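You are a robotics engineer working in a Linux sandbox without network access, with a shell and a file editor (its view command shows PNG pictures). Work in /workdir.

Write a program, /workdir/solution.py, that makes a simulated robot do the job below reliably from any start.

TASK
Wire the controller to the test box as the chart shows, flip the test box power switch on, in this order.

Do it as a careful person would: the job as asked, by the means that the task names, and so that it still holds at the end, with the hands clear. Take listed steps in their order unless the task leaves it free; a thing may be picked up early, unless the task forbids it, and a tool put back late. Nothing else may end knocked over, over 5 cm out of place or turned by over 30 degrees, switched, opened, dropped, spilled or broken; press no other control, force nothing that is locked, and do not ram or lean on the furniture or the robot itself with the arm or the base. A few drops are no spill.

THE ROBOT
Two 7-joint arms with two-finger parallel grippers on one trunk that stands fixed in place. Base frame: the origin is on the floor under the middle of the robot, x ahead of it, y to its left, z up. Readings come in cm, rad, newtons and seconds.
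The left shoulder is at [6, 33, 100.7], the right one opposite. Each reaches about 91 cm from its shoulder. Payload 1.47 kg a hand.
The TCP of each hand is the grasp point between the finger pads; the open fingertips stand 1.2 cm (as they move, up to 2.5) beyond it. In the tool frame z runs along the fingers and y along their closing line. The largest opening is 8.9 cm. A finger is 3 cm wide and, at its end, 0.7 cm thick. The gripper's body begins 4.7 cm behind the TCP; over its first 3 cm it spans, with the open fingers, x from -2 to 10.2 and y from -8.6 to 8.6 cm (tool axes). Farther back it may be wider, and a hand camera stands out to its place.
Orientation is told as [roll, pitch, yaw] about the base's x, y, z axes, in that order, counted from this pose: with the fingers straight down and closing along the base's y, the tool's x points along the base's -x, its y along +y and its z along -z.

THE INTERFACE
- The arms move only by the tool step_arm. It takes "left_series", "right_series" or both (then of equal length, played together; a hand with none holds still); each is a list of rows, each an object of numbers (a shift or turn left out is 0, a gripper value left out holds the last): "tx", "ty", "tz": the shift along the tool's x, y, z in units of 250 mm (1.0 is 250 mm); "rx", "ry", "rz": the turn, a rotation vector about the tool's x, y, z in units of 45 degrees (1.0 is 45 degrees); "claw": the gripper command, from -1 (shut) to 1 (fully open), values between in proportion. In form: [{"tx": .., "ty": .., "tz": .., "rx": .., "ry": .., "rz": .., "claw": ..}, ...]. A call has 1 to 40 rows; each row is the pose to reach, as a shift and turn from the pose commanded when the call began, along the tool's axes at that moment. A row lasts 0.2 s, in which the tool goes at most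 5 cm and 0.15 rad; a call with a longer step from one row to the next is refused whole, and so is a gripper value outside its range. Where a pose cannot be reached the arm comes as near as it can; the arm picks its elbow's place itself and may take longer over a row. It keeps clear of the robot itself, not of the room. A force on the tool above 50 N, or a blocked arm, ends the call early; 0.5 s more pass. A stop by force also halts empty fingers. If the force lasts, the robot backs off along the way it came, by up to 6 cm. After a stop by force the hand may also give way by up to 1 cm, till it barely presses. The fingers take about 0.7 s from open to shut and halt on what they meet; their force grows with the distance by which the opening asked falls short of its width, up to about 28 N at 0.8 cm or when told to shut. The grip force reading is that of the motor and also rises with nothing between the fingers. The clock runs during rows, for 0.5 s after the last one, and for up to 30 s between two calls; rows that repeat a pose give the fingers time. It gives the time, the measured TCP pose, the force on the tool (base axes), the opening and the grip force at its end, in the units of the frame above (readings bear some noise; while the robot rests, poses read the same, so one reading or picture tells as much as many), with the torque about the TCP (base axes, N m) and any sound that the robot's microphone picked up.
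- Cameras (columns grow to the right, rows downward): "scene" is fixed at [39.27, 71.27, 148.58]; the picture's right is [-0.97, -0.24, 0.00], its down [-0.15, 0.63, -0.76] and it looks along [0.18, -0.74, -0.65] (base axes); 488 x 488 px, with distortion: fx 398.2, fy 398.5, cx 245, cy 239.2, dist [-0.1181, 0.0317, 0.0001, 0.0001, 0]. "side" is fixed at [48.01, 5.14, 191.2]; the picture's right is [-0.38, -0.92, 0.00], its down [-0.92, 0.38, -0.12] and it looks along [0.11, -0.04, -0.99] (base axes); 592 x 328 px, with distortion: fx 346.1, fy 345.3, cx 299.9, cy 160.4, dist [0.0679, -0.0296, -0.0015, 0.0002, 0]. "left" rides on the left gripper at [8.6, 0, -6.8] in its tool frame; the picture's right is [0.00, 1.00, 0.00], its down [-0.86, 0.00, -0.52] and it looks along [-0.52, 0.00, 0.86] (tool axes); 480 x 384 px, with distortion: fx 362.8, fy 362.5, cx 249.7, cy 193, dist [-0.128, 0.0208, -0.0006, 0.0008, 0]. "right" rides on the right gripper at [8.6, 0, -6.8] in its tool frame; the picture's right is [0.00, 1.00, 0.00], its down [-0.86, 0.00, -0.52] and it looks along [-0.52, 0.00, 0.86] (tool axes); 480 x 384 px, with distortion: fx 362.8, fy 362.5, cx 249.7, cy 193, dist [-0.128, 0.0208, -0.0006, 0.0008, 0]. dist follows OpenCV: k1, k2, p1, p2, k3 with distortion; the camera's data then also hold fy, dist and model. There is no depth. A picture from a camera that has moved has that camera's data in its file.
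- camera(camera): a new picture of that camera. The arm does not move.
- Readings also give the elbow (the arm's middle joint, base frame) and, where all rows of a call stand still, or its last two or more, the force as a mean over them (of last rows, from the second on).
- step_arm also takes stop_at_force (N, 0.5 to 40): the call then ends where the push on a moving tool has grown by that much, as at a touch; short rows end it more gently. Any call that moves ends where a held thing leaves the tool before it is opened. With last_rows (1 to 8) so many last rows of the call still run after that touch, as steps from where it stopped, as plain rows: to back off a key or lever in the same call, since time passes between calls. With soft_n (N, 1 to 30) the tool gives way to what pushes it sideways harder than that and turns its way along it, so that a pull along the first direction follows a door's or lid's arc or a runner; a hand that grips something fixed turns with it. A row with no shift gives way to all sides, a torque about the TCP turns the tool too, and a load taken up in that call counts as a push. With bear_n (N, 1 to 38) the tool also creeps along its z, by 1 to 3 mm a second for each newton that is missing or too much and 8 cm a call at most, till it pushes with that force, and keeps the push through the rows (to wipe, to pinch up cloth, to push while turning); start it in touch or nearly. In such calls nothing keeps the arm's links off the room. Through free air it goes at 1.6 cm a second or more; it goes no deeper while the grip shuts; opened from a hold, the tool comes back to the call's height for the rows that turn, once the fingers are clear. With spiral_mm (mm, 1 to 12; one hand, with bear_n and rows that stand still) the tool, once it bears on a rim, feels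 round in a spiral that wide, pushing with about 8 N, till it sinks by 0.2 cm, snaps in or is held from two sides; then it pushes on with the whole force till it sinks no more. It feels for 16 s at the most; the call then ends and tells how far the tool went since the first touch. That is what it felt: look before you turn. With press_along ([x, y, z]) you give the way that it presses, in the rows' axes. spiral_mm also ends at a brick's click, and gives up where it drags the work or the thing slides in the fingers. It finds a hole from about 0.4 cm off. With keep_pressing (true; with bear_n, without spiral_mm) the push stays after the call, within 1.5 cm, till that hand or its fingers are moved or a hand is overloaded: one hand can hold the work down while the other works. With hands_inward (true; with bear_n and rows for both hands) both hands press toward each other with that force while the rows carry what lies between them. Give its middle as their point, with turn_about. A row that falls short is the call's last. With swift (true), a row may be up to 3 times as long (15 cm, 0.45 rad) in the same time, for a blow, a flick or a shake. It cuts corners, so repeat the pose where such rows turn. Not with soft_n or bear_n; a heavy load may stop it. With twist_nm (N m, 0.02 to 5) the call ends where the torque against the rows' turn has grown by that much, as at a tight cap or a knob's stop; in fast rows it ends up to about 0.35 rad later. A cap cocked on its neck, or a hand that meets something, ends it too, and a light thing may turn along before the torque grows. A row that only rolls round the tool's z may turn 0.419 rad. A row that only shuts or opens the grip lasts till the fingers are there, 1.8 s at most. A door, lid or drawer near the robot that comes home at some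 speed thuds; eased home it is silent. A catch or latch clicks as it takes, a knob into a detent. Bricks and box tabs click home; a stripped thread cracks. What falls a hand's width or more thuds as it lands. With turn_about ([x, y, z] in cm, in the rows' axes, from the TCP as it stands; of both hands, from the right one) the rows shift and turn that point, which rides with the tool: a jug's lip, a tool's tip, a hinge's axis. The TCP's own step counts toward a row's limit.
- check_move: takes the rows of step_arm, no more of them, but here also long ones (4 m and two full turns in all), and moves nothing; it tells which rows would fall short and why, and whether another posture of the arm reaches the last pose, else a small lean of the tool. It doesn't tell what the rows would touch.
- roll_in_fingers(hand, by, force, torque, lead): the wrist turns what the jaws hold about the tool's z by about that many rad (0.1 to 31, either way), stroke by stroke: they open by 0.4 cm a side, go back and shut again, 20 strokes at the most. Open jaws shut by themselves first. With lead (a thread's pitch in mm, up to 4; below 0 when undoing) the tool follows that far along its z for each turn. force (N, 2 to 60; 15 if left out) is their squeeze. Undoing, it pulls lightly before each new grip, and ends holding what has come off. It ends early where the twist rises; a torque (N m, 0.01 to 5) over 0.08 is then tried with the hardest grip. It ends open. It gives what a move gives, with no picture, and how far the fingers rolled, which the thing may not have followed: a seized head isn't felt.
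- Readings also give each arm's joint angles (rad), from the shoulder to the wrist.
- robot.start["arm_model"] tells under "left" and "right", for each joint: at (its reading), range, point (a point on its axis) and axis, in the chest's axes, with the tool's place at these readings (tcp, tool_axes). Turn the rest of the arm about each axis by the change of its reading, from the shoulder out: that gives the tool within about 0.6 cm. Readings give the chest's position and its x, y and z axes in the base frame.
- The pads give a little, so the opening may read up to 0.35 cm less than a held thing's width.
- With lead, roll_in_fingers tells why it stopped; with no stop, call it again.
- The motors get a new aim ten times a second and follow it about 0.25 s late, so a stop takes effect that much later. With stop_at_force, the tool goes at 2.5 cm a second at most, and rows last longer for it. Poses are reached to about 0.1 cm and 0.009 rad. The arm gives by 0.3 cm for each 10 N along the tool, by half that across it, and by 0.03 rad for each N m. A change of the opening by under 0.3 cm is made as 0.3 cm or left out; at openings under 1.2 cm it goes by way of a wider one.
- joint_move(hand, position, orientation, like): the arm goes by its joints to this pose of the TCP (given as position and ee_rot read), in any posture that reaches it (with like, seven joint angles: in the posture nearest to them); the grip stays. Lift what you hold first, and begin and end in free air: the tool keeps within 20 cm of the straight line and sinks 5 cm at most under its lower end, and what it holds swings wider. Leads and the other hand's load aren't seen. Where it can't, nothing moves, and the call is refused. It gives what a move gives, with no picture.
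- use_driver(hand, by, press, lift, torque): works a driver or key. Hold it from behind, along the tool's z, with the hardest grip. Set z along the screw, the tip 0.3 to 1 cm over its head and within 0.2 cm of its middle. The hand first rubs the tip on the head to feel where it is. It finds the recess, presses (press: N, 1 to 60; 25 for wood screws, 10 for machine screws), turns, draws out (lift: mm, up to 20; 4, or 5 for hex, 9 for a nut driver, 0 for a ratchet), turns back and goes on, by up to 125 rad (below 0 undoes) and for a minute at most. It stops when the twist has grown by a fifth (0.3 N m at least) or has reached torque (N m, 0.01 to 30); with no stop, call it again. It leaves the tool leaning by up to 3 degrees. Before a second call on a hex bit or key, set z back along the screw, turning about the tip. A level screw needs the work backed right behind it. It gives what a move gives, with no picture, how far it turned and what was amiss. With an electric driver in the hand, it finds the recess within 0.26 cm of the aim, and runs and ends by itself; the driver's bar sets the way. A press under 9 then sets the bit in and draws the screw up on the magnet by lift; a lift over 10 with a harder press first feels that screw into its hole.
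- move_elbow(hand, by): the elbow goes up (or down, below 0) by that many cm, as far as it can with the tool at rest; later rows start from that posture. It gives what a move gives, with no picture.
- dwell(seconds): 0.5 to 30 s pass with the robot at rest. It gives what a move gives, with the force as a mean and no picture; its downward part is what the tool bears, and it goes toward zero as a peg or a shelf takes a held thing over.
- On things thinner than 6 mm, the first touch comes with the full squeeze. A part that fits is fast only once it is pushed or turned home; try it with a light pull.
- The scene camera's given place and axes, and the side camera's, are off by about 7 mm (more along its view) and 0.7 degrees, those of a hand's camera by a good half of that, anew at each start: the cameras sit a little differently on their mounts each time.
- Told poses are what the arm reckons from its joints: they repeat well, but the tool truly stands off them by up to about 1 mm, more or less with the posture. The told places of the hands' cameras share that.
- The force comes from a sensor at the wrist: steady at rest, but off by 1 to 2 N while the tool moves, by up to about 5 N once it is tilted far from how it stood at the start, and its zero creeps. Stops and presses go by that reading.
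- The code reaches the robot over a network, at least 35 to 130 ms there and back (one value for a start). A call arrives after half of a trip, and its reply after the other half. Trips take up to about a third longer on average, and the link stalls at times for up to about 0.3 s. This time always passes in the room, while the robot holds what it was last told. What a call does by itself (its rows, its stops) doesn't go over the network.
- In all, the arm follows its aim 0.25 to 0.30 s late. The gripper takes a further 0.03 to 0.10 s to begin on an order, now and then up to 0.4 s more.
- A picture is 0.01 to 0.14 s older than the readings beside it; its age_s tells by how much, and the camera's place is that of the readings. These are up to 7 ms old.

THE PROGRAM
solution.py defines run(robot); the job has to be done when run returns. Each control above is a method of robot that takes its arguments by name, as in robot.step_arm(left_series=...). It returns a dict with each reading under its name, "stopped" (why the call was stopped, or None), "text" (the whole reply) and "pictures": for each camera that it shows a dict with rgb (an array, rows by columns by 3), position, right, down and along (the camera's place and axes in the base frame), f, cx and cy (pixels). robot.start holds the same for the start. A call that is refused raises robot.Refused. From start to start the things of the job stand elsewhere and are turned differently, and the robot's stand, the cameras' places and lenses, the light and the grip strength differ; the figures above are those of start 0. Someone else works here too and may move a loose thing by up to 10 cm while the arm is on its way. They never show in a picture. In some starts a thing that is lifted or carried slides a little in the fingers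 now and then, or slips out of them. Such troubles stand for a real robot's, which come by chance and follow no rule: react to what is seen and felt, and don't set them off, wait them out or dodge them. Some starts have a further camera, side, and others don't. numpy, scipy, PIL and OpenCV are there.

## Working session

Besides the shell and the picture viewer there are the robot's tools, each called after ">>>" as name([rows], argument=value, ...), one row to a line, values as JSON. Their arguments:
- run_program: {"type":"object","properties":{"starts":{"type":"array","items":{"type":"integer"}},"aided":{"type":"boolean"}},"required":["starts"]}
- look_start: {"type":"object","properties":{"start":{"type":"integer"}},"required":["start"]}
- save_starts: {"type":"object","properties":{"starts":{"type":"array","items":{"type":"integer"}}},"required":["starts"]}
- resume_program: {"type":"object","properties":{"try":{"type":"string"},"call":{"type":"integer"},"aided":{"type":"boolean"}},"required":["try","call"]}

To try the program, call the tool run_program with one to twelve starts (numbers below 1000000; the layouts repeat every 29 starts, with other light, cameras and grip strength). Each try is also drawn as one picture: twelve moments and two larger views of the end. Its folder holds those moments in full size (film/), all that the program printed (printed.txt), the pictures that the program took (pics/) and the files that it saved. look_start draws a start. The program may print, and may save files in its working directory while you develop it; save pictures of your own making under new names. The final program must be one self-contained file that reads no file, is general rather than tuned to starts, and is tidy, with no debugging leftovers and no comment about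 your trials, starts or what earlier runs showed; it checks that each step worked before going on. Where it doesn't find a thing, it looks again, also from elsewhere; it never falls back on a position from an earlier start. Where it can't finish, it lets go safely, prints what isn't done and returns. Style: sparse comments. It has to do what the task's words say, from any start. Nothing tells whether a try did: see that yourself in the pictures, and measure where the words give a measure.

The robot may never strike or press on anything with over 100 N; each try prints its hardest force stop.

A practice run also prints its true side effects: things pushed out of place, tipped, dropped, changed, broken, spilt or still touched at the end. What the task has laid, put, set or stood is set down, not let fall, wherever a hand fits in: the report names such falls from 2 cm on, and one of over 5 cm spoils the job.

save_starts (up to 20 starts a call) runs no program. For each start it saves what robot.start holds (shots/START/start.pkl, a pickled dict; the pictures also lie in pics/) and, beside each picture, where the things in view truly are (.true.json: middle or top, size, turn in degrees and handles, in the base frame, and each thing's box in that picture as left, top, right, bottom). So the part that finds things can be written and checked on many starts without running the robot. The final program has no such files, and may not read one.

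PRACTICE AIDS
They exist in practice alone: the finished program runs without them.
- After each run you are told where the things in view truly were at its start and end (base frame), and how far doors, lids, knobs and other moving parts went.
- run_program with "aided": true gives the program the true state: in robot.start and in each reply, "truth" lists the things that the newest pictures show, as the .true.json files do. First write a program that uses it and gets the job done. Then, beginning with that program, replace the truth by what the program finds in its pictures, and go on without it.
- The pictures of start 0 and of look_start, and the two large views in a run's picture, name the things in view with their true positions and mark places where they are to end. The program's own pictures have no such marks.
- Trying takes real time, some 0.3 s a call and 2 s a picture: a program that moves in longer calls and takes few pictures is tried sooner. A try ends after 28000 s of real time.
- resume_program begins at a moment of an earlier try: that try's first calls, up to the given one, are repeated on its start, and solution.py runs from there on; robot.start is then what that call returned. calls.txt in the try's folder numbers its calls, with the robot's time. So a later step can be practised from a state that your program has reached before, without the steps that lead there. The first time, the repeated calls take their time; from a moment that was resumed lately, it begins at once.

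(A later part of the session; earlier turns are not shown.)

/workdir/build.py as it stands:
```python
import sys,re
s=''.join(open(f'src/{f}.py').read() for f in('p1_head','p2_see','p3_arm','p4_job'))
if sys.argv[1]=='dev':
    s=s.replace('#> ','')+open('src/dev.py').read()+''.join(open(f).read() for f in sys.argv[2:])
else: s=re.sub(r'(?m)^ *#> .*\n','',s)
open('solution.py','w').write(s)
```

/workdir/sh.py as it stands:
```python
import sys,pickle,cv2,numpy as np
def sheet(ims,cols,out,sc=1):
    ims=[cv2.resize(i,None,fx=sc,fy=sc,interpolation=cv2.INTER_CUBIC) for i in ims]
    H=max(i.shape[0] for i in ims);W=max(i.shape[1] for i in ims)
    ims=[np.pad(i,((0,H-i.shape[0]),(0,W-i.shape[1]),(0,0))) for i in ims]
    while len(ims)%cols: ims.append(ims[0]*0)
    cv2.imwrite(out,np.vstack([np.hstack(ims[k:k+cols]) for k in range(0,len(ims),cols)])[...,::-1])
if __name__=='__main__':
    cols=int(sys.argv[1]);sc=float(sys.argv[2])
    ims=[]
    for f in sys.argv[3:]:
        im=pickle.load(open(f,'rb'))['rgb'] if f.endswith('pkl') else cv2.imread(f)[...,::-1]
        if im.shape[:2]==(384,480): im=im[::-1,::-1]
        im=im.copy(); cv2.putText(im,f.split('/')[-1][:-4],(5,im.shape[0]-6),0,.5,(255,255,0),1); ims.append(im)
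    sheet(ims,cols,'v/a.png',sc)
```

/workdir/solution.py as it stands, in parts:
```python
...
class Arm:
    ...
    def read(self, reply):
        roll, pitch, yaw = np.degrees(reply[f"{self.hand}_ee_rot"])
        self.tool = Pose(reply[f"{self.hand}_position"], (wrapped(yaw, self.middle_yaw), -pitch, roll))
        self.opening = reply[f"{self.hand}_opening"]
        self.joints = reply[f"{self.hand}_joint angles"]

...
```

>>> resume_program(try="017_start44", call=329, aided=true)

```text
start 44: the program ran to its end; ended at 808 s after 48 calls; force stops 0; side effects: none; picture: runs/018_start44/film.png
truly, at the start (base frame, cm): blue lead middle [47.2, -7.3, 74.3]; blue plug middle [44.8, 23.6, 74.6], turned -176.0 degrees; blue plug middle [49.7, -38.3, 74.6], turned -175.0 degrees; red lead middle [46.6, 12.1, 74.8]; red plug middle [48.6, 42.5, 74.6], turned 17.0 degrees; red plug middle [49.8, -17.9, 74.6], turned -10.0 degrees; yellow lead middle [46.3, 3.0, 74.7]; yellow plug middle [46.7, 33.3, 74.6], turned -2.0 degrees; yellow plug middle [50.6, -27.0, 74.6], turned 0.0 degrees; black lead middle [58.8, 11.2, 74.3]; black plug middle [59.6, 42.3, 74.6], turned 179.0 degrees; black plug middle [58.0, -19.9, 74.6], turned 179.0 degrees; green lead middle [64.3, 4.4, 74.3]; green plug middle [67.1, 35.4, 74.6], turned 172.0 degrees; green plug middle [61.9, -26.7, 74.6], turned 176.0 degrees; test box power switch middle [71.5, -11.0, 84.2], turned to 0.0 degrees (shut 0.0, open 90.0)
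truly, at the end (base frame, cm): blue lead middle [49.7, -0.6, 75.9]; blue plug middle [64.8, 6.6, 78.5], turned 90.0 degrees; blue plug middle [64.8, -15.0, 78.5], turned -90.0 degrees; red lead middle [53.4, 3.9, 76.2]; red plug middle [64.8, 23.4, 78.5], turned -90.0 degrees; red plug middle [64.8, -19.2, 78.5], turned 90.0 degrees; yellow lead middle [49.1, 3.4, 76.0]; yellow plug middle [64.8, 15.0, 78.5], turned -90.0 degrees; yellow plug middle [64.8, -6.6, 78.5], turned 90.0 degrees; black lead middle [53.1, -1.5, 75.6]; black plug middle [64.8, 19.2, 78.5], turned 90.0 degrees; black plug middle [64.8, -23.4, 78.5], turned -90.0 degrees; green lead middle [58.6, -5.3, 78.9]; green plug middle [64.8, 10.8, 78.5], turned 90.0 degrees; green plug middle [64.8, -10.8, 78.5], turned 90.0 degrees; test box power switch middle [71.5, -11.0, 84.2], turned to 90.0 degrees (shut 0.0, open 90.0)
truly, parts that move: test box power switch turns from 0 (shut) to 90 (open) degrees: 0 at the start, 0 to 90 on the way, 90 at the end
```

>>> resume_program(try="017_start44", call=289, aided=true)

```text
start 44: the program ran to its end; ended at 775 s after 77 calls; force stops 0; side effects: none; picture: runs/019_start44/film.png
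truly, at the start (base frame, cm): blue lead middle [47.2, -7.3, 74.3]; blue plug middle [44.8, 23.6, 74.6], turned -176.0 degrees; blue plug middle [49.7, -38.3, 74.6], turned -175.0 degrees; red lead middle [46.6, 12.1, 74.8]; red plug middle [48.6, 42.5, 74.6], turned 17.0 degrees; red plug middle [49.8, -17.9, 74.6], turned -10.0 degrees; yellow lead middle [46.3, 3.0, 74.7]; yellow plug middle [46.7, 33.3, 74.6], turned -2.0 degrees; yellow plug middle [50.6, -27.0, 74.6], turned 0.0 degrees; black lead middle [58.8, 11.2, 74.3]; black plug middle [59.6, 42.3, 74.6], turned 179.0 degrees; black plug middle [58.0, -19.9, 74.6], turned 179.0 degrees; green lead middle [64.3, 4.4, 74.3]; green plug middle [67.1, 35.4, 74.6], turned 172.0 degrees; green plug middle [61.9, -26.7, 74.6], turned 176.0 degrees; test box power switch middle [71.5, -11.0, 84.2], turned to 0.0 degrees (shut 0.0, open 90.0)
truly, at the end (base frame, cm): blue lead middle [49.4, -1.7, 75.9]; blue plug middle [64.8, 6.6, 78.5], turned 90.0 degrees; blue plug middle [64.8, -15.0, 78.5], turned -90.0 degrees; red lead middle [53.0, 3.0, 76.1]; red plug middle [64.8, 23.4, 78.5], turned -90.0 degrees; red plug middle [64.8, -19.2, 78.5], turned 90.0 degrees; yellow lead middle [49.1, 2.9, 76.0]; yellow plug middle [64.8, 15.0, 78.5], turned -90.0 degrees; yellow plug middle [64.8, -6.6, 78.5], turned 90.0 degrees; black lead middle [53.2, -1.5, 75.6]; black plug middle [64.8, 19.2, 78.5], turned 90.0 degrees; black plug middle [64.8, -23.4, 78.5], turned -90.0 degrees; green lead middle [56.0, -2.9, 76.7]; green plug middle [64.8, 10.8, 78.5], turned 90.0 degrees; green plug middle [64.8, -10.8, 78.5], turned 89.0 degrees; test box power switch middle [71.5, -11.0, 84.2], turned to 90.0 degrees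 (shut 0.0, open 90.0)
truly, parts that move: test box power switch turns from 0 (shut) to 90 (open) degrees: 0 at the start, 0 to 90 on the way, 90 at the end
```

```bash
cd /workdir && sed 's/ q \[[^]]*\]//' runs/018_start44/log.txt | cut -c1-190 | head -70; ls runs/018_start44 runs/019_start44 | grep x_; python3 sh.py 4 1 runs/018_start44/x_*right_insert* runs/018_start44/x_*right_inspect* runs/019_start44/x_*right_insert* runs/019_start44/x_*right_inspect*
```

```text
      l 692.6 [61.3  15.12 92.48] [ 0.  -5.1  0.1] [0.2, 0.2, -0.3] 8.88
   pic 1 inspect
seats left [ 0.99 -0.01] [0.95 0.01] [0.88 0.05] [0.95 0.07] [0.96 0.02]
      l 696.6 [54.1  27.91 99.56] [ 89.8 -20.    0. ] [0.4, 0.1, -0.2] 8.88
      r 700.7 [ 61.3  -14.78  92.46] [ 0.2 -5.4  0.2] [-1.4, -0.5, -0.4] 8.88
   pic 2 inspect
seats right [ 0.96 -0.05] [0.98 0.02] [ 0.94 -0.03] [0.7 0.3] [ 0.94 -0.  ]
      r 703.1 [ 61.36 -12.72  91.36] [-39.7  -0.3   0.1] [-0.9, -0.1, -0.2] 8.88
   pic 3 inspect
seats right [ 0.97 -0.02] [0.99 0.  ] [ 0.94 -0.03] [0.91 0.4 ] [ 0.94 -0.  ]
      r 706.0 [ 61.1  -10.8   89.83] [  0.3  -0.3 -19.9] [-1.0, -0.4, -0.3] 8.88
   pic 4 inspect
seats right [ 0.97 -0.02] [1.   0.02] [ 0.94 -0.03] [0.94 0.32] [0.96 0.1 ]
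      r 709.0 [ 56.08 -15.56  88.07] [-10.   24.9   9.9] [-1.3, -0.7, 0.0] 8.88
   pic 5 inspect
seats right [ 0.97 -0.02] [1.   0.12] [ 1.   -0.14] [0.94 0.32] [0.99 0.02]
== unplug right green
      r 714.1 [ 54.02 -27.67  99.5 ] [-89.8 -20.2   0. ] [-1.4, 0.0, -0.8] 8.88
      r 718.3 [ 54.05 -27.72  99.55] [0.3 1.9 0.1] [-1.0, -0.3, -0.5] 8.88
      r 721.0 [ 63.35 -10.71  84.53] [ 0.3  2.1 -0.1] [-1.4, -0.2, -0.4] 2.28
      r 723.7 [ 63.35 -10.73  80.65] [ 0.3  2.2 -0.1] [-1.8, 0.0, 2.0] 2.28
      r 724.7 [ 63.32 -10.74  80.6 ] [ 0.3  2.2 -0.1] [-2.1, -0.7, 1.9] 1.36
      r 730.4 [ 59.84 -10.73  80.51] [ 0.3  2.2 -0.1] [-0.8, -0.2, -0.5] 1.36 heard: pop
      r 740.5 [ 57.17 -10.81  82.57] [0.3 2.2 0. ] [-1.1, 0.0, -0.7] 1.32
   pic 6 insert
  HELD green 0.71 was [-3.75  0.    2.34] 2.2 seen [-3.77  0.02  2.29] 1.3 err [ 0.03  0.11 -0.01] tilt 0.9 92
      r 743.6 [ 61.64 -10.76  80.53] [0.2 1.3 0. ] [-1.4, -0.6, -0.7] 1.32
   pic 7 insert
  AIM tip [-0.52  0.   -0.08] true centre [-3.3  0.  -0.1] (90.0, 91)
      r 748.8 [ 63.93 -10.75  80.65] [ 0.2 -1.1  0. ] [-1.8, -0.6, 0.4] 1.32 heard: snap stopped in row 3 (right hand): it sank and bears again, or is held from two sides; the commanded pose
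      r 749.9 [ 63.93 -10.75  80.65] [ 0.2 -1.1 -0.1] [-0.9, 0.0, -0.3] 2.21
      r 752.0 [ 63.62 -10.72  88.01] [ 0.2 -1.2  0. ] [-1.4, 0.1, -2.1] 2.21
      r 756.0 [ 54.03 -27.68  99.57] [-90.  -19.8   0.3] [-1.2, -0.2, -0.4] 8.88
      l 757.1 [54.09 27.91 99.57] [ 89.7 -20.    0. ] [-0.1, 0.1, -0.6] 8.88
      r 758.2 [ 54.03 -27.66  99.58] [-89.9 -19.8   0.3] [-1.0, 0.2, -0.7] 8.88
      l 762.0 [61.44 15.08 92.49] [-0.2 -5.2  0.2] [0.0, 0.1, -0.5] 8.88
   pic 8 inspect
seats left [ 0.98 -0.  ] [0.95 0.04] [0.89 0.11] [0.95 0.07] [0.96 0.03]
      l 766.3 [54.02 27.92 99.57] [ 90.  -20.2   0. ] [0.2, 0.0, -0.6] 8.88
      r 770.4 [ 61.32 -14.95  92.51] [ 0. -5.  0.] [-0.3, 0.1, -0.4] 8.88
   pic 9 inspect
seats right [ 0.96 -0.02] [ 0.98 -0.02] [ 0.95 -0.  ] [ 0.96 -0.  ] [0.91 0.01]
      r 774.6 [ 53.99 -27.67  99.58] [-90.1 -20.1  -0.1] [-1.0, 0.4, -0.8] 8.88
      r 777.5 [ 59.42 -10.89  95.4 ] [-134.7    0.2    0. ] [-0.4, -0.2, -0.4] 2.64
      r 779.1 [ 71.49 -10.82  92.4 ] [-134.6    0.2   -0.1] [-1.1, -0.1, -0.3] 2.64
   pic 10 switch_on
pointer 43.0 0.0
      r 780.5 [ 71.5  -10.92  89.35] [-136.8   -0.1    0. ] [-0.7, 0.0, -0.4] 2.64
      r 782.6 [ 71.54 -10.9   86.41] [-136.8   -0.1    0. ] [-0.9, -0.1, -0.2] 2.64
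      r 783.6 [ 71.53 -10.89  86.42] [-136.8   -0.1    0. ] [-0.8, -0.1, -0.3] 1.24
      r 791.6 [ 71.46 -10.91  86.42] [-234.1   -0.1    0. ] [-0.5, -0.1, -0.2] 1.4 heard: click stopped in row 34 (right hand): the torque grew by the amount asked; the commanded pose is now
   SHORT [-0.02 -0.01  0.01] [ 1.21 -0.11  0.  ] stopped in row 34 (right hand): the torque grew by the amount asked; the commanded pose is now the m
      r 792.6 [ 71.46 -10.91  86.42] [-234.7   -0.1   -0.1] [-0.8, 0.1, 0.1] 2.56
      r 794.5 [ 71.44 -10.94  92.41] [-234.7   -0.1    0. ] [-0.7, -0.1, 0.0] 2.56
      r 795.8 [ 71.48 -10.86  92.43] [-225.3   -0.     0. ] [-0.7, 0.1, -0.2] 2.56
   pic 11 switch_on
pointer -44.61538461538461 0.0
      r 797.6 [ 59.44 -10.91  95.37] [-225.4   -0.2   -0.1] [-0.2, 0.1, -0.3] 2.59
      l 800.9 [ 39.9   42.05 103.98] [30.1 -0.3 -0.2] [0.2, 0.0, -0.4] 8.88
      r 806.0 [ 44.83 -34.14 101.85] [-78.8  -0.1   0.2] [-0.7, -0.3, -0.1] 2.59
      r 808.2 [ 39.9  -41.93 103.96] [-30.    0.1   0.1] [-0.5, -0.1, -0.5] 2.56
x_001_left_inspect.pkl
x_002_right_inspect.pkl
x_003_right_inspect.pkl
x_004_right_inspect.pkl
x_005_right_inspect.pkl
x_006_right_insert.pkl
x_007_right_insert.pkl
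x_008_left_inspect.pkl
x_009_right_inspect.pkl
x_010_right_switch_on.pkl
x_011_right_switch_on.pkl
x_001_left_inspect.pkl
x_002_left_inspect.pkl
x_003_left_inspect.pkl
x_004_left_inspect.pkl
x_005_right_inspect.pkl
x_006_right_inspect.pkl
x_007_right_inspect.pkl
x_008_right_inspect.pkl
x_009_left_survey.pkl
x_010_left_pick.pkl
x_011_left_pick.pkl
x_012_left_insert.pkl
x_013_left_insert.pkl
x_014_right_survey.pkl
x_015_right_pick.pkl
x_016_right_pick.pkl
x_017_right_insert.pkl
x_018_right_insert.pkl
x_019_left_inspect.pkl
x_020_right_inspect.pkl
x_021_right_switch_on.pkl
x_022_right_switch_on.pkl
```

View /workdir/v/a.png

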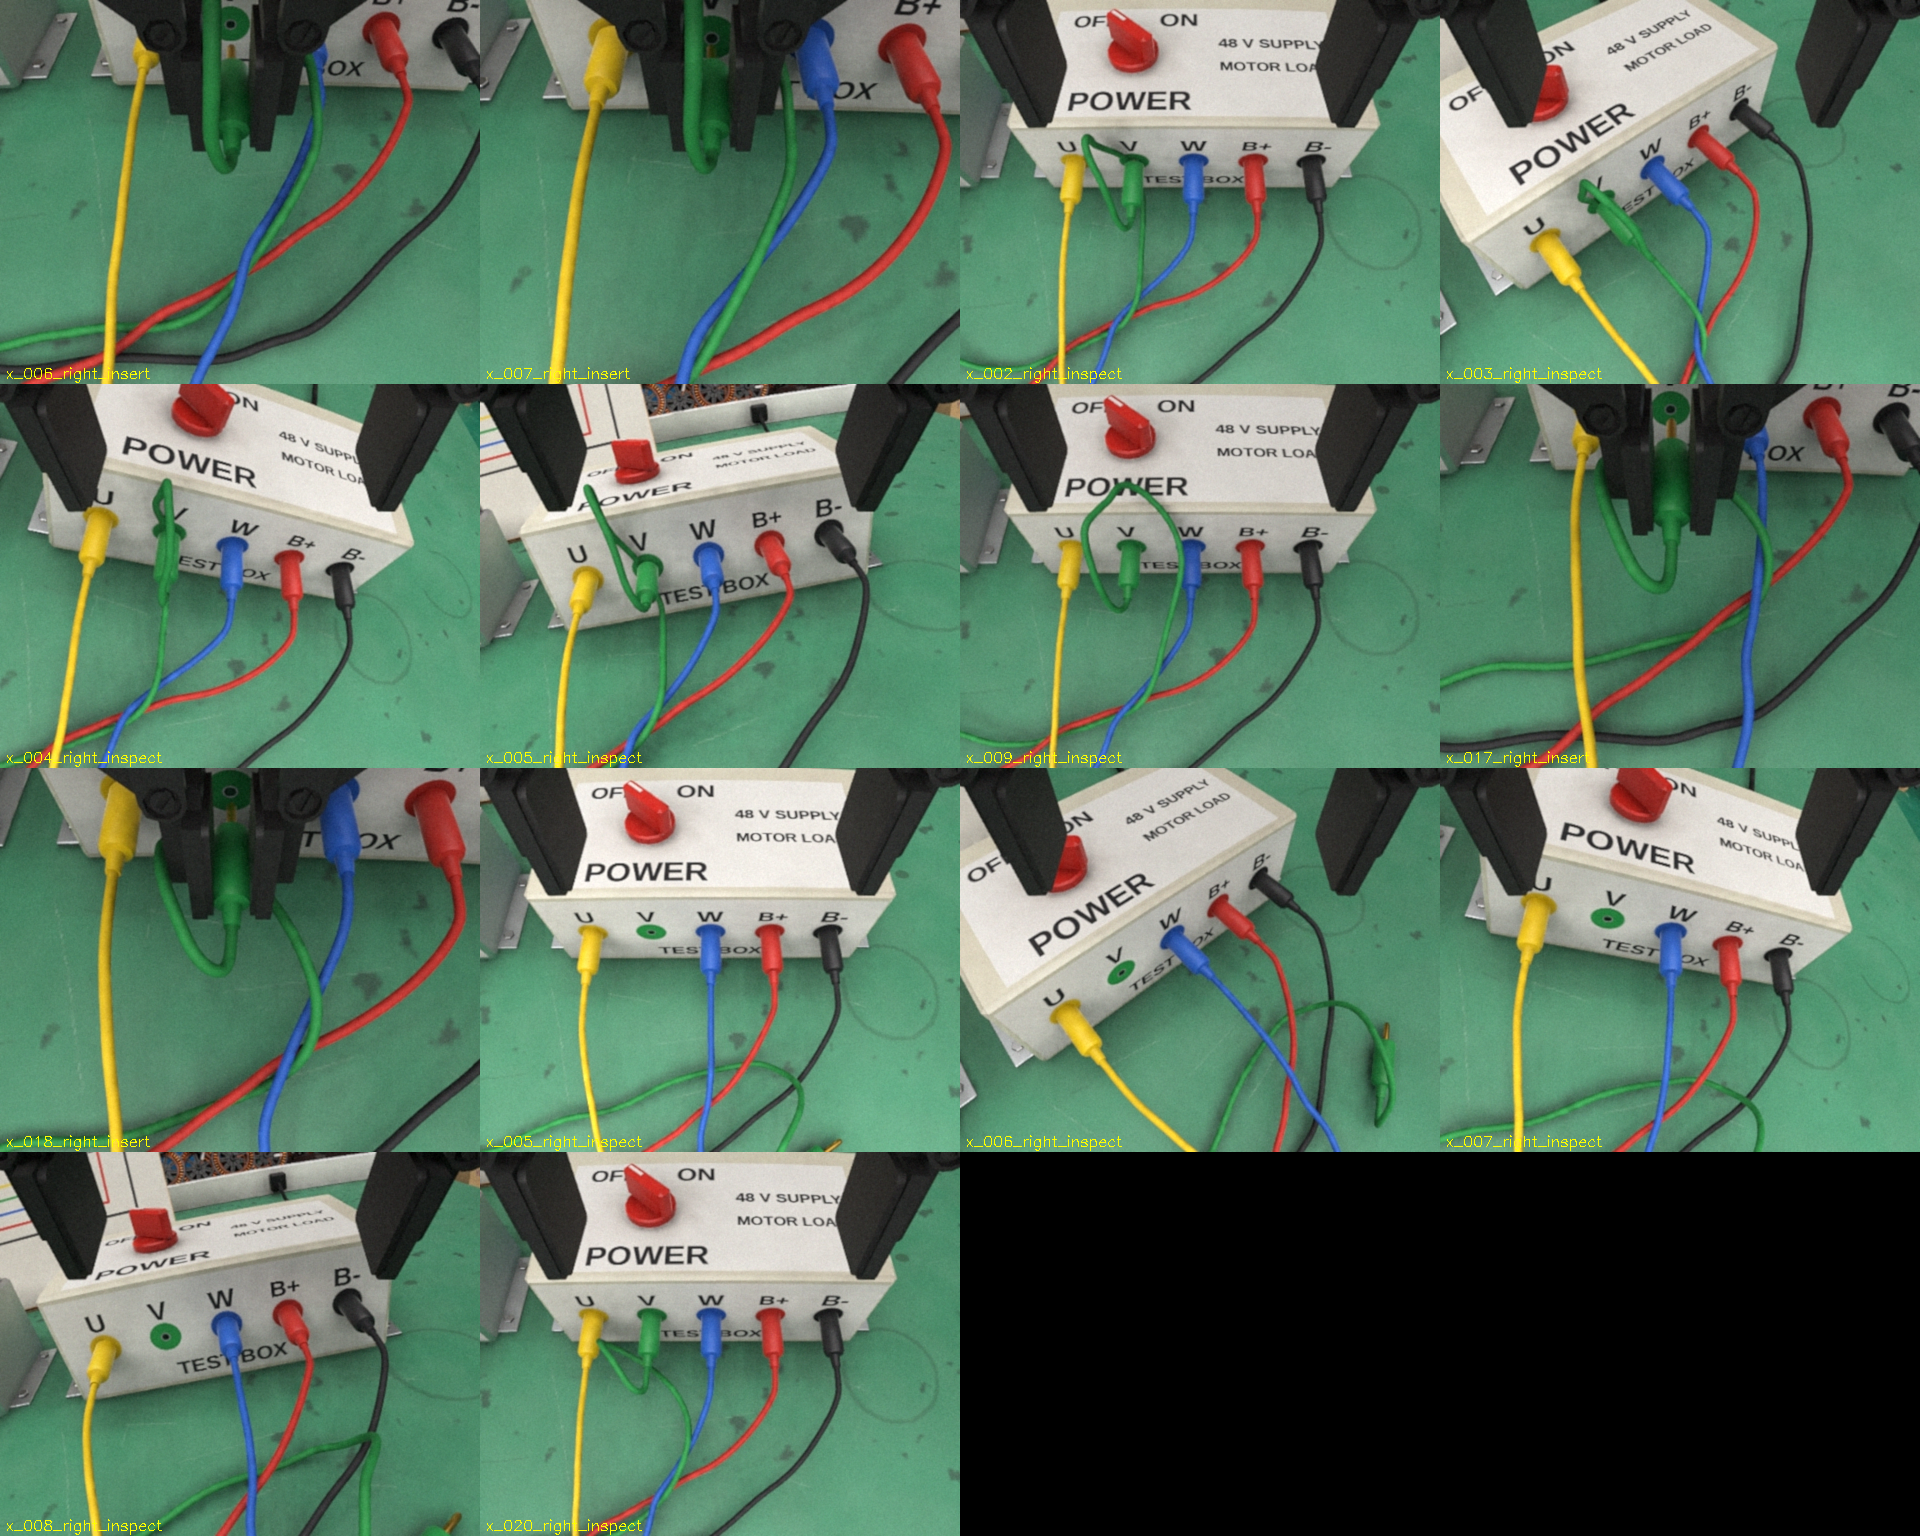

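```bash
cd /workdir && python3 build.py dev && python3 -c "import ast;ast.parse(open('solution.py').read())"
```

```text
(no output)
```

>>> run_program(starts=[58,59,64,69,70,77,84,73,71,68,75,66], aided=true)

```text
start 58: the program ran to its end; ended at 541 s after 263 calls; force stops 0; side effects: none; picture: runs/020_start58/film.png
truly, at the start (base frame, cm): blue lead middle [51.1, -16.7, 74.3]; blue plug middle [46.4, 14.0, 74.6], turned -172.0 degrees; blue plug middle [56.2, -47.2, 74.6], turned -171.0 degrees; red lead middle [46.6, 2.5, 74.3]; red plug middle [44.6, 33.5, 74.6], turned -176.0 degrees; red plug middle [48.1, -28.6, 74.6], turned -179.0 degrees; yellow lead middle [56.1, 3.4, 74.3]; yellow plug middle [60.0, 34.3, 74.6], turned 172.0 degrees; yellow plug middle [52.0, -27.4, 74.7], turned 169.0 degrees; black lead middle [51.9, -5.5, 74.4]; black plug middle [55.6, 25.1, 74.6], turned 174.0 degrees; black plug middle [48.8, -36.0, 74.6], turned 177.0 degrees; green lead middle [59.9, -7.9, 74.3]; green plug middle [61.7, 22.7, 74.6], turned 163.0 degrees; green plug middle [60.8, -38.8, 74.6], turned -178.0 degrees; test box power switch middle [71.5, -16.0, 84.2], turned to 0.0 degrees (shut 0.0, open 90.0)
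truly, at the end (base frame, cm): blue lead middle [52.9, -14.6, 75.5]; blue plug middle [64.8, 1.6, 78.5], turned 90.0 degrees; blue plug middle [64.8, -20.0, 78.5], turned -90.0 degrees; red lead middle [52.8, -2.9, 75.8]; red plug middle [64.8, 18.4, 78.5], turned 90.0 degrees; red plug middle [64.8, -24.2, 78.5], turned -90.0 degrees; yellow lead middle [57.7, 1.8, 75.8]; yellow plug middle [64.8, 10.0, 78.5], turned 90.0 degrees; yellow plug middle [64.8, -11.6, 78.5], turned -90.0 degrees; black lead middle [53.5, -6.7, 75.5]; black plug middle [64.8, 14.2, 78.5], turned 90.0 degrees; black plug middle [64.8, -28.4, 78.5], turned -90.0 degrees; green lead middle [56.2, -4.1, 76.2]; green plug middle [64.8, 5.8, 78.5], turned 90.0 degrees; green plug middle [64.8, -15.8, 78.5], turned -90.0 degrees; test box power switch middle [71.5, -16.0, 84.2], turned to 90.0 degrees (shut 0.0, open 90.0)
truly, parts that move: test box power switch turns from 0 (shut) to 90 (open) degrees: 0 at the start, 0 to 90 on the way, 90 at the end

start 59: the program ran to its end; ended at 581 s after 280 calls; force stops 0; side effects: none; picture: runs/020_start59/film.png
truly, at the start (base frame, cm): blue lead middle [44.5, -2.5, 74.3]; blue plug middle [43.8, 28.6, 74.6], turned -179.0 degrees; blue plug middle [45.3, -33.6, 74.6], turned -179.0 degrees; red lead middle [60.6, 5.6, 74.3]; red plug middle [58.5, 36.6, 74.6], turned -176.0 degrees; red plug middle [63.6, -25.3, 74.6], turned -172.0 degrees; yellow lead middle [58.7, -15.9, 74.3]; yellow plug middle [52.3, 14.5, 74.6], turned -168.0 degrees; yellow plug middle [65.1, -46.3, 74.6], turned -168.0 degrees; black lead middle [57.9, -3.6, 74.3]; black plug middle [57.1, 27.1, 74.6], turned 178.0 degrees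; black plug middle [57.0, -34.1, 74.6], turned -177.0 degrees; green lead middle [62.2, -5.1, 74.3]; green plug middle [61.9, 26.0, 74.6], turned -180.0 degrees; green plug middle [62.4, -36.2, 75.0], turned -180.0 degrees; test box power switch middle [71.5, -16.0, 84.2], turned to 0.0 degrees (shut 0.0, open 90.0)
truly, at the end (base frame, cm): blue lead middle [49.3, -8.0, 75.7]; blue plug middle [64.8, 1.6, 78.5], turned 90.0 degrees; blue plug middle [64.8, -20.0, 78.5], turned -90.0 degrees; red lead middle [54.0, -1.8, 75.6]; red plug middle [64.8, 18.4, 78.5], turned 90.0 degrees; red plug middle [64.8, -24.2, 78.5], turned -90.0 degrees; yellow lead middle [57.0, -9.6, 76.1]; yellow plug middle [64.8, 10.0, 78.5], turned 90.0 degrees; yellow plug middle [64.8, -11.6, 78.5], turned -90.0 degrees; black lead middle [54.2, -5.9, 75.6]; black plug middle [64.8, 14.2, 78.5], turned 90.0 degrees; black plug middle [64.8, -28.4, 78.5], turned -90.0 degrees; green lead middle [55.6, -9.7, 76.1]; green plug middle [64.8, 5.8, 78.5], turned 90.0 degrees; green plug middle [64.8, -15.8, 78.5], turned -90.0 degrees; test box power switch middle [71.5, -16.0, 84.2], turned to 90.0 degrees (shut 0.0, open 90.0)
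truly, parts that move: test box power switch turns from 0 (shut) to 90 (open) degrees: 0 at the start, 0 to 90 on the way, 90 at the end

start 64: the program ran to its end; ended at 557 s after 263 calls; force stops 0; side effects: none; picture: runs/020_start64/film.png
truly, at the start (base frame, cm): blue lead middle [40.4, -5.3, 74.6]; blue plug middle [35.2, 25.3, 74.6], turned 180.0 degrees; blue plug middle [46.0, -36.0, 74.6], turned 161.0 degrees; red lead middle [37.3, 6.7, 74.4]; red plug middle [35.7, 37.6, 74.6], turned -178.0 degrees; red plug middle [38.3, -24.1, 74.6], turned -177.0 degrees; yellow lead middle [41.5, -0.2, 74.4]; yellow plug middle [42.1, 30.5, 74.6], turned -180.0 degrees; yellow plug middle [42.1, -30.0, 74.6], turned -159.0 degrees; black lead middle [50.1, 11.3, 74.3]; black plug middle [54.3, 42.1, 74.6], turned 170.0 degrees; black plug middle [45.9, -19.5, 74.6], turned 172.0 degrees; green lead middle [51.5, 2.7, 74.3]; green plug middle [54.4, 33.7, 74.6], turned 171.0 degrees; green plug middle [49.2, -28.3, 74.6], turned 176.0 degrees; test box power switch middle [61.5, -6.0, 84.2], turned to 0.0 degrees (shut 0.0, open 90.0)
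truly, at the end (base frame, cm): blue lead middle [39.5, -0.1, 75.9]; blue plug middle [54.8, 11.6, 78.5], turned 154.0 degrees; blue plug middle [54.8, -10.0, 78.5], turned -90.0 degrees; red lead middle [42.8, 6.9, 75.9]; red plug middle [54.8, 28.4, 78.5], turned 90.0 degrees; red plug middle [54.8, -14.2, 78.5], turned -90.0 degrees; yellow lead middle [45.4, 1.9, 76.0]; yellow plug middle [54.8, 20.0, 78.5], turned 90.0 degrees; yellow plug middle [54.8, -1.6, 78.5], turned -90.0 degrees; black lead middle [45.6, 4.8, 75.6]; black plug middle [54.8, 24.2, 78.5], turned 90.0 degrees; black plug middle [54.8, -18.4, 78.5], turned -68.0 degrees; green lead middle [46.3, 2.5, 76.4]; green plug middle [54.8, 15.8, 78.5], turned 101.0 degrees; green plug middle [54.8, -5.8, 78.5], turned -90.0 degrees; test box power switch middle [61.5, -6.0, 84.2], turned to 90.0 degrees (shut 0.0, open 90.0)
truly, parts that move: test box power switch turns from 0 (shut) to 90 (open) degrees: 0 at the start, 0 to 90 on the way, 90 at the end

start 69: the program ran to its end; ended at 617 s after 300 calls; force stops 0; side effects: none; picture: runs/020_start69/film.png
truly, at the start (base frame, cm): blue lead middle [33.3, -12.5, 74.3]; blue plug middle [34.0, 18.6, 74.6], turned 179.0 degrees; blue plug middle [32.4, -43.6, 74.6], turned 178.0 degrees; red lead middle [36.4, 2.7, 74.3]; red plug middle [33.5, 33.7, 74.6], turned -175.0 degrees; red plug middle [39.3, -28.3, 74.6], turned -175.0 degrees; yellow lead middle [54.6, -17.9, 74.3]; yellow plug middle [54.9, 13.2, 74.6], turned 176.0 degrees; yellow plug middle [57.0, -48.8, 74.6], turned -176.0 degrees; black lead middle [50.3, -8.1, 74.3]; black plug middle [46.2, 22.7, 74.6], turned -172.0 degrees;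 black plug middle [54.4, -39.0, 74.6], turned -172.0 degrees; green lead middle [52.6, 0.4, 74.3]; green plug middle [53.0, 31.6, 74.6], turned 179.0 degrees; green plug middle [52.1, -30.7, 74.7], turned 176.0 degrees; test box power switch middle [61.5, -16.0, 84.2], turned to 0.0 degrees (shut 0.0, open 90.0)
truly, at the end (base frame, cm): blue lead middle [39.5, -6.2, 76.0]; blue plug middle [54.8, 1.6, 78.5], turned 90.0 degrees; blue plug middle [54.8, -20.0, 78.5], turned -90.0 degrees; red lead middle [42.7, -2.8, 76.0]; red plug middle [54.8, 18.4, 78.5], turned 90.0 degrees; red plug middle [54.8, -24.2, 78.5], turned -90.0 degrees; yellow lead middle [40.6, -2.0, 75.7]; yellow plug middle [54.8, 10.0, 78.5], turned 90.0 degrees; yellow plug middle [54.8, -11.6, 78.5], turned -90.0 degrees; black lead middle [49.3, -6.9, 75.2]; black plug middle [54.8, 14.2, 78.5], turned 90.0 degrees; black plug middle [54.8, -28.4, 78.5], turned -90.0 degrees; green lead middle [48.4, -5.6, 76.0]; green plug middle [54.8, 5.8, 78.5], turned 90.0 degrees; green plug middle [54.8, -15.8, 78.5], turned -90.0 degrees; test box power switch middle [61.5, -16.0, 84.2], turned to 90.0 degrees (shut 0.0, open 90.0)
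truly, parts that move: test box power switch turns from 0 (shut) to 90 (open) degrees: 0 at the start, 0 to 90 on the way, 90 at the end

start 70: the program ran to its end; ended at 725 s after 367 calls; force stops 0; side effects: none; picture: runs/020_start70/film.png
truly, at the start (base frame, cm): blue lead middle [34.8, 4.0, 74.3]; blue plug middle [33.7, 35.0, 74.6], turned -178.0 degrees; blue plug middle [35.9, -27.1, 74.6], turned -178.0 degrees; red lead middle [39.1, 6.9, 74.3]; red plug middle [38.5, 38.0, 74.6], turned -179.0 degrees; red plug middle [39.8, -24.2, 74.6], turned -179.0 degrees; yellow lead middle [54.6, 9.0, 74.5]; yellow plug middle [53.6, 39.8, 74.6], turned 179.0 degrees; yellow plug middle [53.9, -21.8, 74.7], turned 166.0 degrees; black lead middle [52.5, 17.1, 74.3]; black plug middle [57.7, 47.6, 74.6], turned 174.0 degrees; black plug middle [47.2, -13.3, 74.6], turned 172.0 degrees; green lead middle [54.2, -8.0, 74.3]; green plug middle [49.9, 22.7, 74.6], turned -175.0 degrees; green plug middle [58.6, -38.7, 74.6], turned -171.0 degrees; test box power switch middle [61.5, -6.0, 84.2], turned to 0.0 degrees (shut 0.0, open 90.0)
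truly, at the end (base frame, cm): blue lead middle [39.3, 2.4, 75.8]; blue plug middle [54.8, 11.6, 78.5], turned 90.0 degrees; blue plug middle [54.8, -10.0, 78.5], turned -90.0 degrees; red lead middle [43.4, 8.1, 75.9]; red plug middle [54.8, 28.4, 78.5], turned 90.0 degrees; red plug middle [54.8, -14.2, 78.5], turned -90.0 degrees; yellow lead middle [45.3, 4.5, 76.0]; yellow plug middle [54.8, 20.0, 78.5], turned 89.0 degrees; yellow plug middle [54.8, -1.6, 78.5], turned -85.0 degrees; black lead middle [44.8, 5.1, 75.9]; black plug middle [54.8, 24.2, 78.5], turned 90.0 degrees; black plug middle [54.8, -18.4, 78.5], turned -90.0 degrees; green lead middle [43.8, 1.9, 76.0]; green plug middle [54.8, 15.8, 78.5], turned 90.0 degrees; green plug middle [54.8, -5.8, 78.5], turned -90.0 degrees; test box power switch middle [61.5, -6.0, 84.2], turned to 90.0 degrees (shut 0.0, open 90.0)
truly, parts that move: test box power switch turns from 0 (shut) to 90 (open) degrees: 0 at the start, 0 to 90 on the way, 90 at the end

start 77: the program ran to its end; ended at 583 s after 280 calls; force stops 0; side effects: none; picture: runs/020_start77/film.png
truly, at the start (base frame, cm): blue lead middle [54.9, 9.2, 74.3]; blue plug middle [52.8, 40.1, 74.6], turned -175.0 degrees; blue plug middle [56.5, -21.7, 74.6], turned 179.0 degrees; red lead middle [52.3, -9.0, 74.3]; red plug middle [48.8, 21.8, 74.6], turned -173.0 degrees; red plug middle [56.2, -39.7, 74.6], turned -173.0 degrees; yellow lead middle [52.7, -5.2, 74.4]; yellow plug middle [50.5, 24.9, 74.6], turned -163.0 degrees; yellow plug middle [52.3, -35.2, 74.6], turned -165.0 degrees; black lead middle [63.5, -10.0, 74.3]; black plug middle [63.7, 21.1, 74.6], turned 180.0 degrees; black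 plug middle [63.2, -41.1, 74.6], turned 180.0 degrees; green lead middle [60.6, -0.8, 74.3]; green plug middle [60.2, 30.3, 74.6], turned -179.0 degrees; green plug middle [61.1, -31.9, 74.6], turned -179.0 degrees; test box power switch middle [71.5, -11.0, 84.2], turned to 0.0 degrees (shut 0.0, open 90.0)
truly, at the end (base frame, cm): blue lead middle [52.3, -0.5, 76.2]; blue plug middle [64.8, 6.6, 78.5], turned 90.0 degrees; blue plug middle [64.8, -15.0, 78.5], turned -90.0 degrees; red lead middle [52.7, 1.4, 76.0]; red plug middle [64.8, 23.4, 78.5], turned 90.0 degrees; red plug middle [64.8, -19.2, 78.5], turned -90.0 degrees; yellow lead middle [51.7, 1.6, 76.0]; yellow plug middle [64.8, 15.0, 78.5], turned 95.0 degrees; yellow plug middle [64.8, -6.6, 78.5], turned -90.0 degrees; black lead middle [60.1, -2.9, 75.3]; black plug middle [64.8, 19.2, 78.5], turned 90.0 degrees; black plug middle [64.8, -23.4, 78.5], turned -90.0 degrees; green lead middle [59.7, -3.0, 76.2]; green plug middle [64.8, 10.8, 78.5], turned 90.0 degrees; green plug middle [64.8, -10.8, 78.5], turned -90.0 degrees; test box power switch middle [71.5, -11.0, 84.2], turned to 90.0 degrees (shut 0.0, open 90.0)
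truly, parts that move: test box power switch turns from 0 (shut) to 90 (open) degrees: 0 at the start, 0 to 90 on the way, 90 at the end

start 84: the program ran to its end; ended at 2178 s after 1151 calls; force stops 1, the hardest at 50 N; side effects: none; picture: runs/020_start84/film.png
truly, at the start (base frame, cm): blue lead middle [46.4, -11.2, 74.3]; blue plug middle [43.9, 19.8, 74.6], turned -175.0 degrees; blue plug middle [48.9, -42.2, 74.6], turned -175.0 degrees; red lead middle [53.8, 15.2, 74.4]; red plug middle [53.5, 46.3, 74.6], turned -179.0 degrees; red plug middle [57.0, -15.4, 74.7], turned -163.0 degrees; yellow lead middle [53.3, -5.4, 74.3]; yellow plug middle [49.8, 25.4, 74.6], turned -169.0 degrees; yellow plug middle [54.4, -36.5, 74.6], turned -179.0 degrees; black lead middle [58.5, 5.7, 74.3]; black plug middle [54.7, 36.5, 74.6], turned -172.0 degrees; black plug middle [64.2, -24.5, 74.7], turned -160.0 degrees; green lead middle [62.3, -7.2, 74.3]; green plug middle [62.7, 23.7, 74.6], turned 180.0 degrees; green plug middle [62.4, -37.9, 74.6], turned -175.0 degrees; test box power switch middle [71.5, -11.0, 84.2], turned to 0.0 degrees (shut 0.0, open 90.0)
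truly, at the end (base frame, cm): blue lead middle [49.3, -4.3, 75.7]; blue plug middle [64.8, 6.6, 78.5], turned 90.0 degrees; blue plug middle [64.8, -15.0, 78.5], turned -90.0 degrees; red lead middle [55.3, 5.2, 75.0]; red plug middle [64.8, 23.4, 78.5], turned 90.0 degrees; red plug middle [53.4, -24.6, 74.6], turned 165.0 degrees; yellow lead middle [52.1, -5.5, 75.4]; yellow plug middle [64.8, 15.0, 78.5], turned 90.0 degrees; yellow plug middle [50.4, -15.7, 74.7], turned 97.0 degrees; black lead middle [55.6, -3.2, 75.3]; black plug middle [64.8, 19.2, 78.5], turned 90.0 degrees; black plug middle [48.1, -27.9, 75.2], turned 23.0 degrees; green lead middle [52.3, -7.3, 76.0]; green plug middle [64.8, 10.8, 78.5], turned 90.0 degrees; green plug middle [62.0, -12.2, 74.6], turned -73.0 degrees; test box power switch middle [71.5, -11.0, 84.2], turned to 0.0 degrees (shut 0.0, open 90.0)
truly, parts that move: test box power switch turns from 0 (shut) to 90 (open) degrees: 0 at the start, 0 to 0 on the way, 0 at the end
Stopping: the wiring could not be finished.
Not done: the red lead is not plugged into the test box.
Not done: the black lead is not plugged into the test box.
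Not done: the yellow lead is not plugged into the test box.
Not done: the green lead is not plugged into the test box.
Not done: the blue lead is not plugged into the test box.
Not done: the test box is not switched on.

start 73: the program ran to its end; ended at 845 s after 421 calls; force stops 0; side effects: none; picture: runs/020_start73/film.png
truly, at the start (base frame, cm): blue lead middle [47.2, -7.3, 74.3]; blue plug middle [44.8, 23.6, 74.6], turned -176.0 degrees; blue plug middle [49.7, -38.3, 74.6], turned -175.0 degrees; red lead middle [46.6, 12.1, 74.8]; red plug middle [48.6, 42.5, 74.6], turned 17.0 degrees; red plug middle [49.8, -17.9, 74.6], turned -10.0 degrees; yellow lead middle [46.3, 3.0, 74.7]; yellow plug middle [46.7, 33.3, 74.6], turned -2.0 degrees; yellow plug middle [50.6, -27.0, 74.6], turned 0.0 degrees; black lead middle [58.8, 11.2, 74.3]; black plug middle [59.6, 42.3, 74.6], turned 179.0 degrees; black plug middle [58.0, -19.9, 74.6], turned 179.0 degrees; green lead middle [64.3, 4.4, 74.3]; green plug middle [67.1, 35.4, 74.6], turned 172.0 degrees; green plug middle [61.9, -26.7, 74.6], turned 176.0 degrees; test box power switch middle [71.5, -11.0, 84.2], turned to 0.0 degrees (shut 0.0, open 90.0)
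truly, at the end (base frame, cm): blue lead middle [49.7, -1.0, 75.9]; blue plug middle [64.8, 6.6, 78.5], turned 90.0 degrees; blue plug middle [64.8, -15.0, 78.5], turned -90.0 degrees; red lead middle [53.8, 3.7, 75.9]; red plug middle [64.8, 23.4, 78.5], turned 90.0 degrees; red plug middle [64.8, -19.2, 78.5], turned 90.0 degrees; yellow lead middle [51.2, 5.7, 75.5]; yellow plug middle [56.2, 27.7, 74.7], turned -159.0 degrees; yellow plug middle [64.8, -6.6, 78.5], turned 90.0 degrees; black lead middle [54.6, -3.8, 75.4]; black plug middle [64.8, 19.2, 78.5], turned 90.0 degrees; black plug middle [64.8, -23.4, 78.5], turned -90.0 degrees; green lead middle [56.0, 6.0, 76.4]; green plug middle [64.8, 10.8, 78.5], turned 89.0 degrees; green plug middle [64.8, -10.8, 78.5], turned -90.0 degrees; test box power switch middle [71.5, -11.0, 84.2], turned to 0.0 degrees (shut 0.0, open 90.0)
truly, parts that move: test box power switch turns from 0 (shut) to 90 (open) degrees: 0 at the start, 0 to 0 on the way, 0 at the end
Stopping: the wiring could not be finished.
Not done: the yellow lead is not plugged into the controller.
Not done: the test box is not switched on.

start 71: the program ran to its end; ended at 566 s after 280 calls; force stops 0; side effects: none; picture: runs/020_start71/film.png
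truly, at the start (base frame, cm): blue lead middle [39.9, 0.8, 74.3]; blue plug middle [39.0, 31.9, 74.6], turned -178.0 degrees; blue plug middle [40.8, -30.3, 74.6], turned -178.0 degrees; red lead middle [51.7, 16.5, 74.4]; red plug middle [47.6, 47.3, 74.6], turned -170.0 degrees; red plug middle [58.1, -13.8, 74.6], turned -167.0 degrees; yellow lead middle [43.3, 12.0, 74.3]; yellow plug middle [39.9, 42.9, 74.6], turned -174.0 degrees; yellow plug middle [46.8, -18.9, 74.6], turned -174.0 degrees; black lead middle [47.7, 10.6, 74.3]; black plug middle [43.4, 41.4, 74.6], turned -172.0 degrees; black plug middle [52.1, -20.2, 74.6], turned -172.0 degrees; green lead middle [54.4, 5.2, 74.5]; green plug middle [52.4, 34.7, 74.6], turned -160.0 degrees; green plug middle [55.6, -24.2, 74.6], turned -156.0 degrees; test box power switch middle [66.5, -6.0, 84.2], turned to 0.0 degrees (shut 0.0, open 90.0)
truly, at the end (base frame, cm): blue lead middle [44.2, 1.1, 75.8]; blue plug middle [59.8, 11.6, 78.5], turned 90.0 degrees; blue plug middle [59.8, -10.0, 78.5], turned -90.0 degrees; red lead middle [48.5, 6.5, 75.7]; red plug middle [59.8, 28.4, 78.5], turned 90.0 degrees; red plug middle [59.8, -14.2, 78.5], turned -90.0 degrees; yellow lead middle [45.1, 6.6, 75.7]; yellow plug middle [59.8, 20.0, 78.5], turned 90.0 degrees; yellow plug middle [59.8, -1.6, 78.5], turned -90.0 degrees; black lead middle [48.1, 4.0, 75.7]; black plug middle [59.8, 24.2, 78.5], turned 90.0 degrees; black plug middle [59.8, -18.4, 78.5], turned -90.0 degrees; green lead middle [51.9, 6.5, 75.8]; green plug middle [59.8, 15.8, 78.5], turned 90.0 degrees; green plug middle [59.8, -5.8, 78.5], turned -118.0 degrees; test box power switch middle [66.5, -6.0, 84.2], turned to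 90.0 degrees (shut 0.0, open 90.0)
truly, parts that move: test box power switch turns from 0 (shut) to 90 (open) degrees: 0 at the start, 0 to 90 on the way, 90 at the end

start 68: the program ran to its end; ended at 586 s after 280 calls; force stops 0; side effects: none; picture: runs/020_start68/film.png
truly, at the start (base frame, cm): blue lead middle [45.1, 8.6, 74.3]; blue plug middle [45.9, 39.7, 74.6], turned 178.0 degrees; blue plug middle [44.3, -22.5, 74.6], turned 178.0 degrees; red lead middle [49.1, -4.2, 74.3]; red plug middle [48.6, 26.9, 74.6], turned -179.0 degrees; red plug middle [49.6, -35.3, 74.6], turned -179.0 degrees; yellow lead middle [63.7, 11.2, 74.3]; yellow plug middle [63.3, 42.4, 74.6], turned -180.0 degrees; yellow plug middle [63.7, -19.9, 74.6], turned -180.0 degrees; black lead middle [58.5, 6.1, 74.3]; black plug middle [59.9, 37.1, 74.6], turned 177.0 degrees; black plug middle [57.1, -25.0, 74.6], turned 177.0 degrees; green lead middle [61.0, -11.2, 74.3]; green plug middle [60.0, 19.8, 74.7], turned -173.0 degrees; green plug middle [59.6, -42.2, 74.6], turned 177.0 degrees; test box power switch middle [71.5, -11.0, 84.2], turned to 0.0 degrees (shut 0.0, open 90.0)
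truly, at the end (base frame, cm): blue lead middle [50.3, 0.2, 75.8]; blue plug middle [64.8, 6.6, 78.5], turned 90.0 degrees; blue plug middle [64.8, -15.0, 78.5], turned -90.0 degrees; red lead middle [52.8, 1.8, 75.7]; red plug middle [64.8, 23.4, 78.5], turned 90.0 degrees; red plug middle [64.8, -19.2, 78.5], turned -90.0 degrees; yellow lead middle [56.1, 1.7, 75.9]; yellow plug middle [64.8, 15.0, 78.5], turned 90.0 degrees; yellow plug middle [64.8, -6.6, 78.5], turned -90.0 degrees; black lead middle [54.9, -0.8, 75.6]; black plug middle [64.8, 19.2, 78.5], turned 90.0 degrees; black plug middle [64.8, -23.4, 78.5], turned -90.0 degrees; green lead middle [56.9, -3.2, 76.3]; green plug middle [64.8, 10.8, 78.5], turned 90.0 degrees; green plug middle [64.8, -10.8, 78.5], turned -90.0 degrees; test box power switch middle [71.5, -11.0, 84.2], turned to 90.0 degrees (shut 0.0, open 90.0)
truly, parts that move: test box power switch turns from 0 (shut) to 90 (open) degrees: 0 at the start, 0 to 90 on the way, 90 at the end

start 75: the program ran to its end; ended at 660 s after 315 calls; force stops 0; side effects: none; picture: runs/020_start75/film.png
truly, at the start (base frame, cm): blue lead middle [51.7, 4.9, 74.3]; blue plug middle [48.6, 35.9, 74.6], turned -176.0 degrees; blue plug middle [54.7, -26.0, 74.6], turned -174.0 degrees; red lead middle [48.4, -2.6, 74.3]; red plug middle [53.0, 28.0, 74.7], turned 159.0 degrees; red plug middle [46.6, -33.6, 74.6], turned 176.0 degrees; yellow lead middle [55.5, -14.2, 74.3]; yellow plug middle [54.1, 16.8, 74.6], turned -177.0 degrees; yellow plug middle [56.7, -45.1, 74.6], turned -178.0 degrees; black lead middle [56.0, -4.6, 74.5]; black plug middle [56.3, 26.0, 74.6], turned 179.0 degrees; black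 plug middle [48.8, -34.0, 74.6], turned 154.0 degrees; green lead middle [62.4, -16.0, 74.3]; green plug middle [62.2, 15.1, 74.6], turned -180.0 degrees; green plug middle [62.6, -47.1, 74.6], turned -180.0 degrees; test box power switch middle [71.5, -16.0, 84.2], turned to 0.0 degrees (shut 0.0, open 90.0)
truly, at the end (base frame, cm): blue lead middle [57.5, -1.8, 75.5]; blue plug middle [64.8, 1.6, 78.5], turned 90.0 degrees; blue plug middle [64.8, -20.0, 78.5], turned 90.0 degrees; red lead middle [54.4, -3.2, 75.7]; red plug middle [64.8, 18.4, 78.5], turned 90.0 degrees; red plug middle [64.8, -24.2, 78.5], turned -90.0 degrees; yellow lead middle [55.9, -8.2, 75.4]; yellow plug middle [64.6, 10.0, 78.5], turned -90.0 degrees; yellow plug middle [64.8, -11.6, 78.5], turned -90.0 degrees; black lead middle [57.0, -9.0, 75.9]; black plug middle [64.8, 14.2, 78.5], turned 90.0 degrees; black plug middle [64.8, -28.4, 78.5], turned -90.0 degrees; green lead middle [55.5, -6.8, 76.4]; green plug middle [64.8, 5.8, 78.5], turned 89.0 degrees; green plug middle [64.8, -15.8, 78.5], turned -90.0 degrees; test box power switch middle [71.5, -16.0, 84.2], turned to 90.0 degrees (shut 0.0, open 90.0)
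truly, parts that move: test box power switch turns from 0 (shut) to 90 (open) degrees: 0 at the start, 0 to 90 on the way, 90 at the end

start 66: the program ran to its end; ended at 636 s after 321 calls; force stops 0; side effects: none; picture: runs/020_start66/film.png
truly, at the start (base frame, cm): blue lead middle [47.6, -14.5, 74.3]; blue plug middle [46.1, 16.6, 74.6], turned -177.0 degrees; blue plug middle [49.1, -45.6, 74.6], turned -177.0 degrees; red lead middle [60.9, -15.4, 74.3]; red plug middle [58.2, 15.1, 74.6], turned -169.0 degrees; red plug middle [63.9, -46.0, 74.6], turned -172.0 degrees; yellow lead middle [54.7, -12.5, 74.3]; yellow plug middle [52.7, 18.6, 74.6], turned -176.0 degrees; yellow plug middle [56.8, -43.5, 74.6], turned -176.0 degrees; black lead middle [58.2, -3.0, 74.3]; black plug middle [54.5, 27.7, 74.6], turned -172.0 degrees; black plug middle [63.4, -33.3, 74.7], turned -164.0 degrees; green lead middle [62.7, 1.7, 74.3]; green plug middle [66.3, 32.5, 74.6], turned 172.0 degrees; green plug middle [59.0, -29.0, 74.7], turned 173.0 degrees; test box power switch middle [71.5, -16.0, 84.2], turned to 0.0 degrees (shut 0.0, open 90.0)
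truly, at the end (base frame, cm): blue lead middle [49.8, -5.6, 75.8]; blue plug middle [64.8, 1.6, 78.5], turned 90.0 degrees; red lead middle [53.8, -4.4, 75.7]; red plug middle [64.8, 18.4, 78.5], turned 90.0 degrees; red plug middle [64.8, -24.2, 78.5], turned -90.0 degrees; yellow lead middle [53.2, -6.9, 75.6]; yellow plug middle [64.8, 10.0, 78.5], turned 90.0 degrees; yellow plug middle [64.8, -11.6, 78.5], turned -90.0 degrees; black lead middle [53.4, -8.4, 75.9]; black plug middle [64.8, 14.2, 78.5], turned 90.0 degrees; black plug middle [64.8, -28.4, 78.5], turned -90.0 degrees; green lead middle [56.7, -1.7, 75.6]; green plug middle [64.8, 5.8, 78.5], turned 90.0 degrees; green plug middle [64.8, -15.8, 78.5], turned 90.0 degrees; test box power switch middle [71.5, -16.0, 84.2], turned to 90.0 degrees (shut 0.0, open 90.0)
truly, parts that move: test box power switch turns from 0 (shut) to 90 (open) degrees: 0 at the start, 0 to 90 on the way, 90 at the end
```

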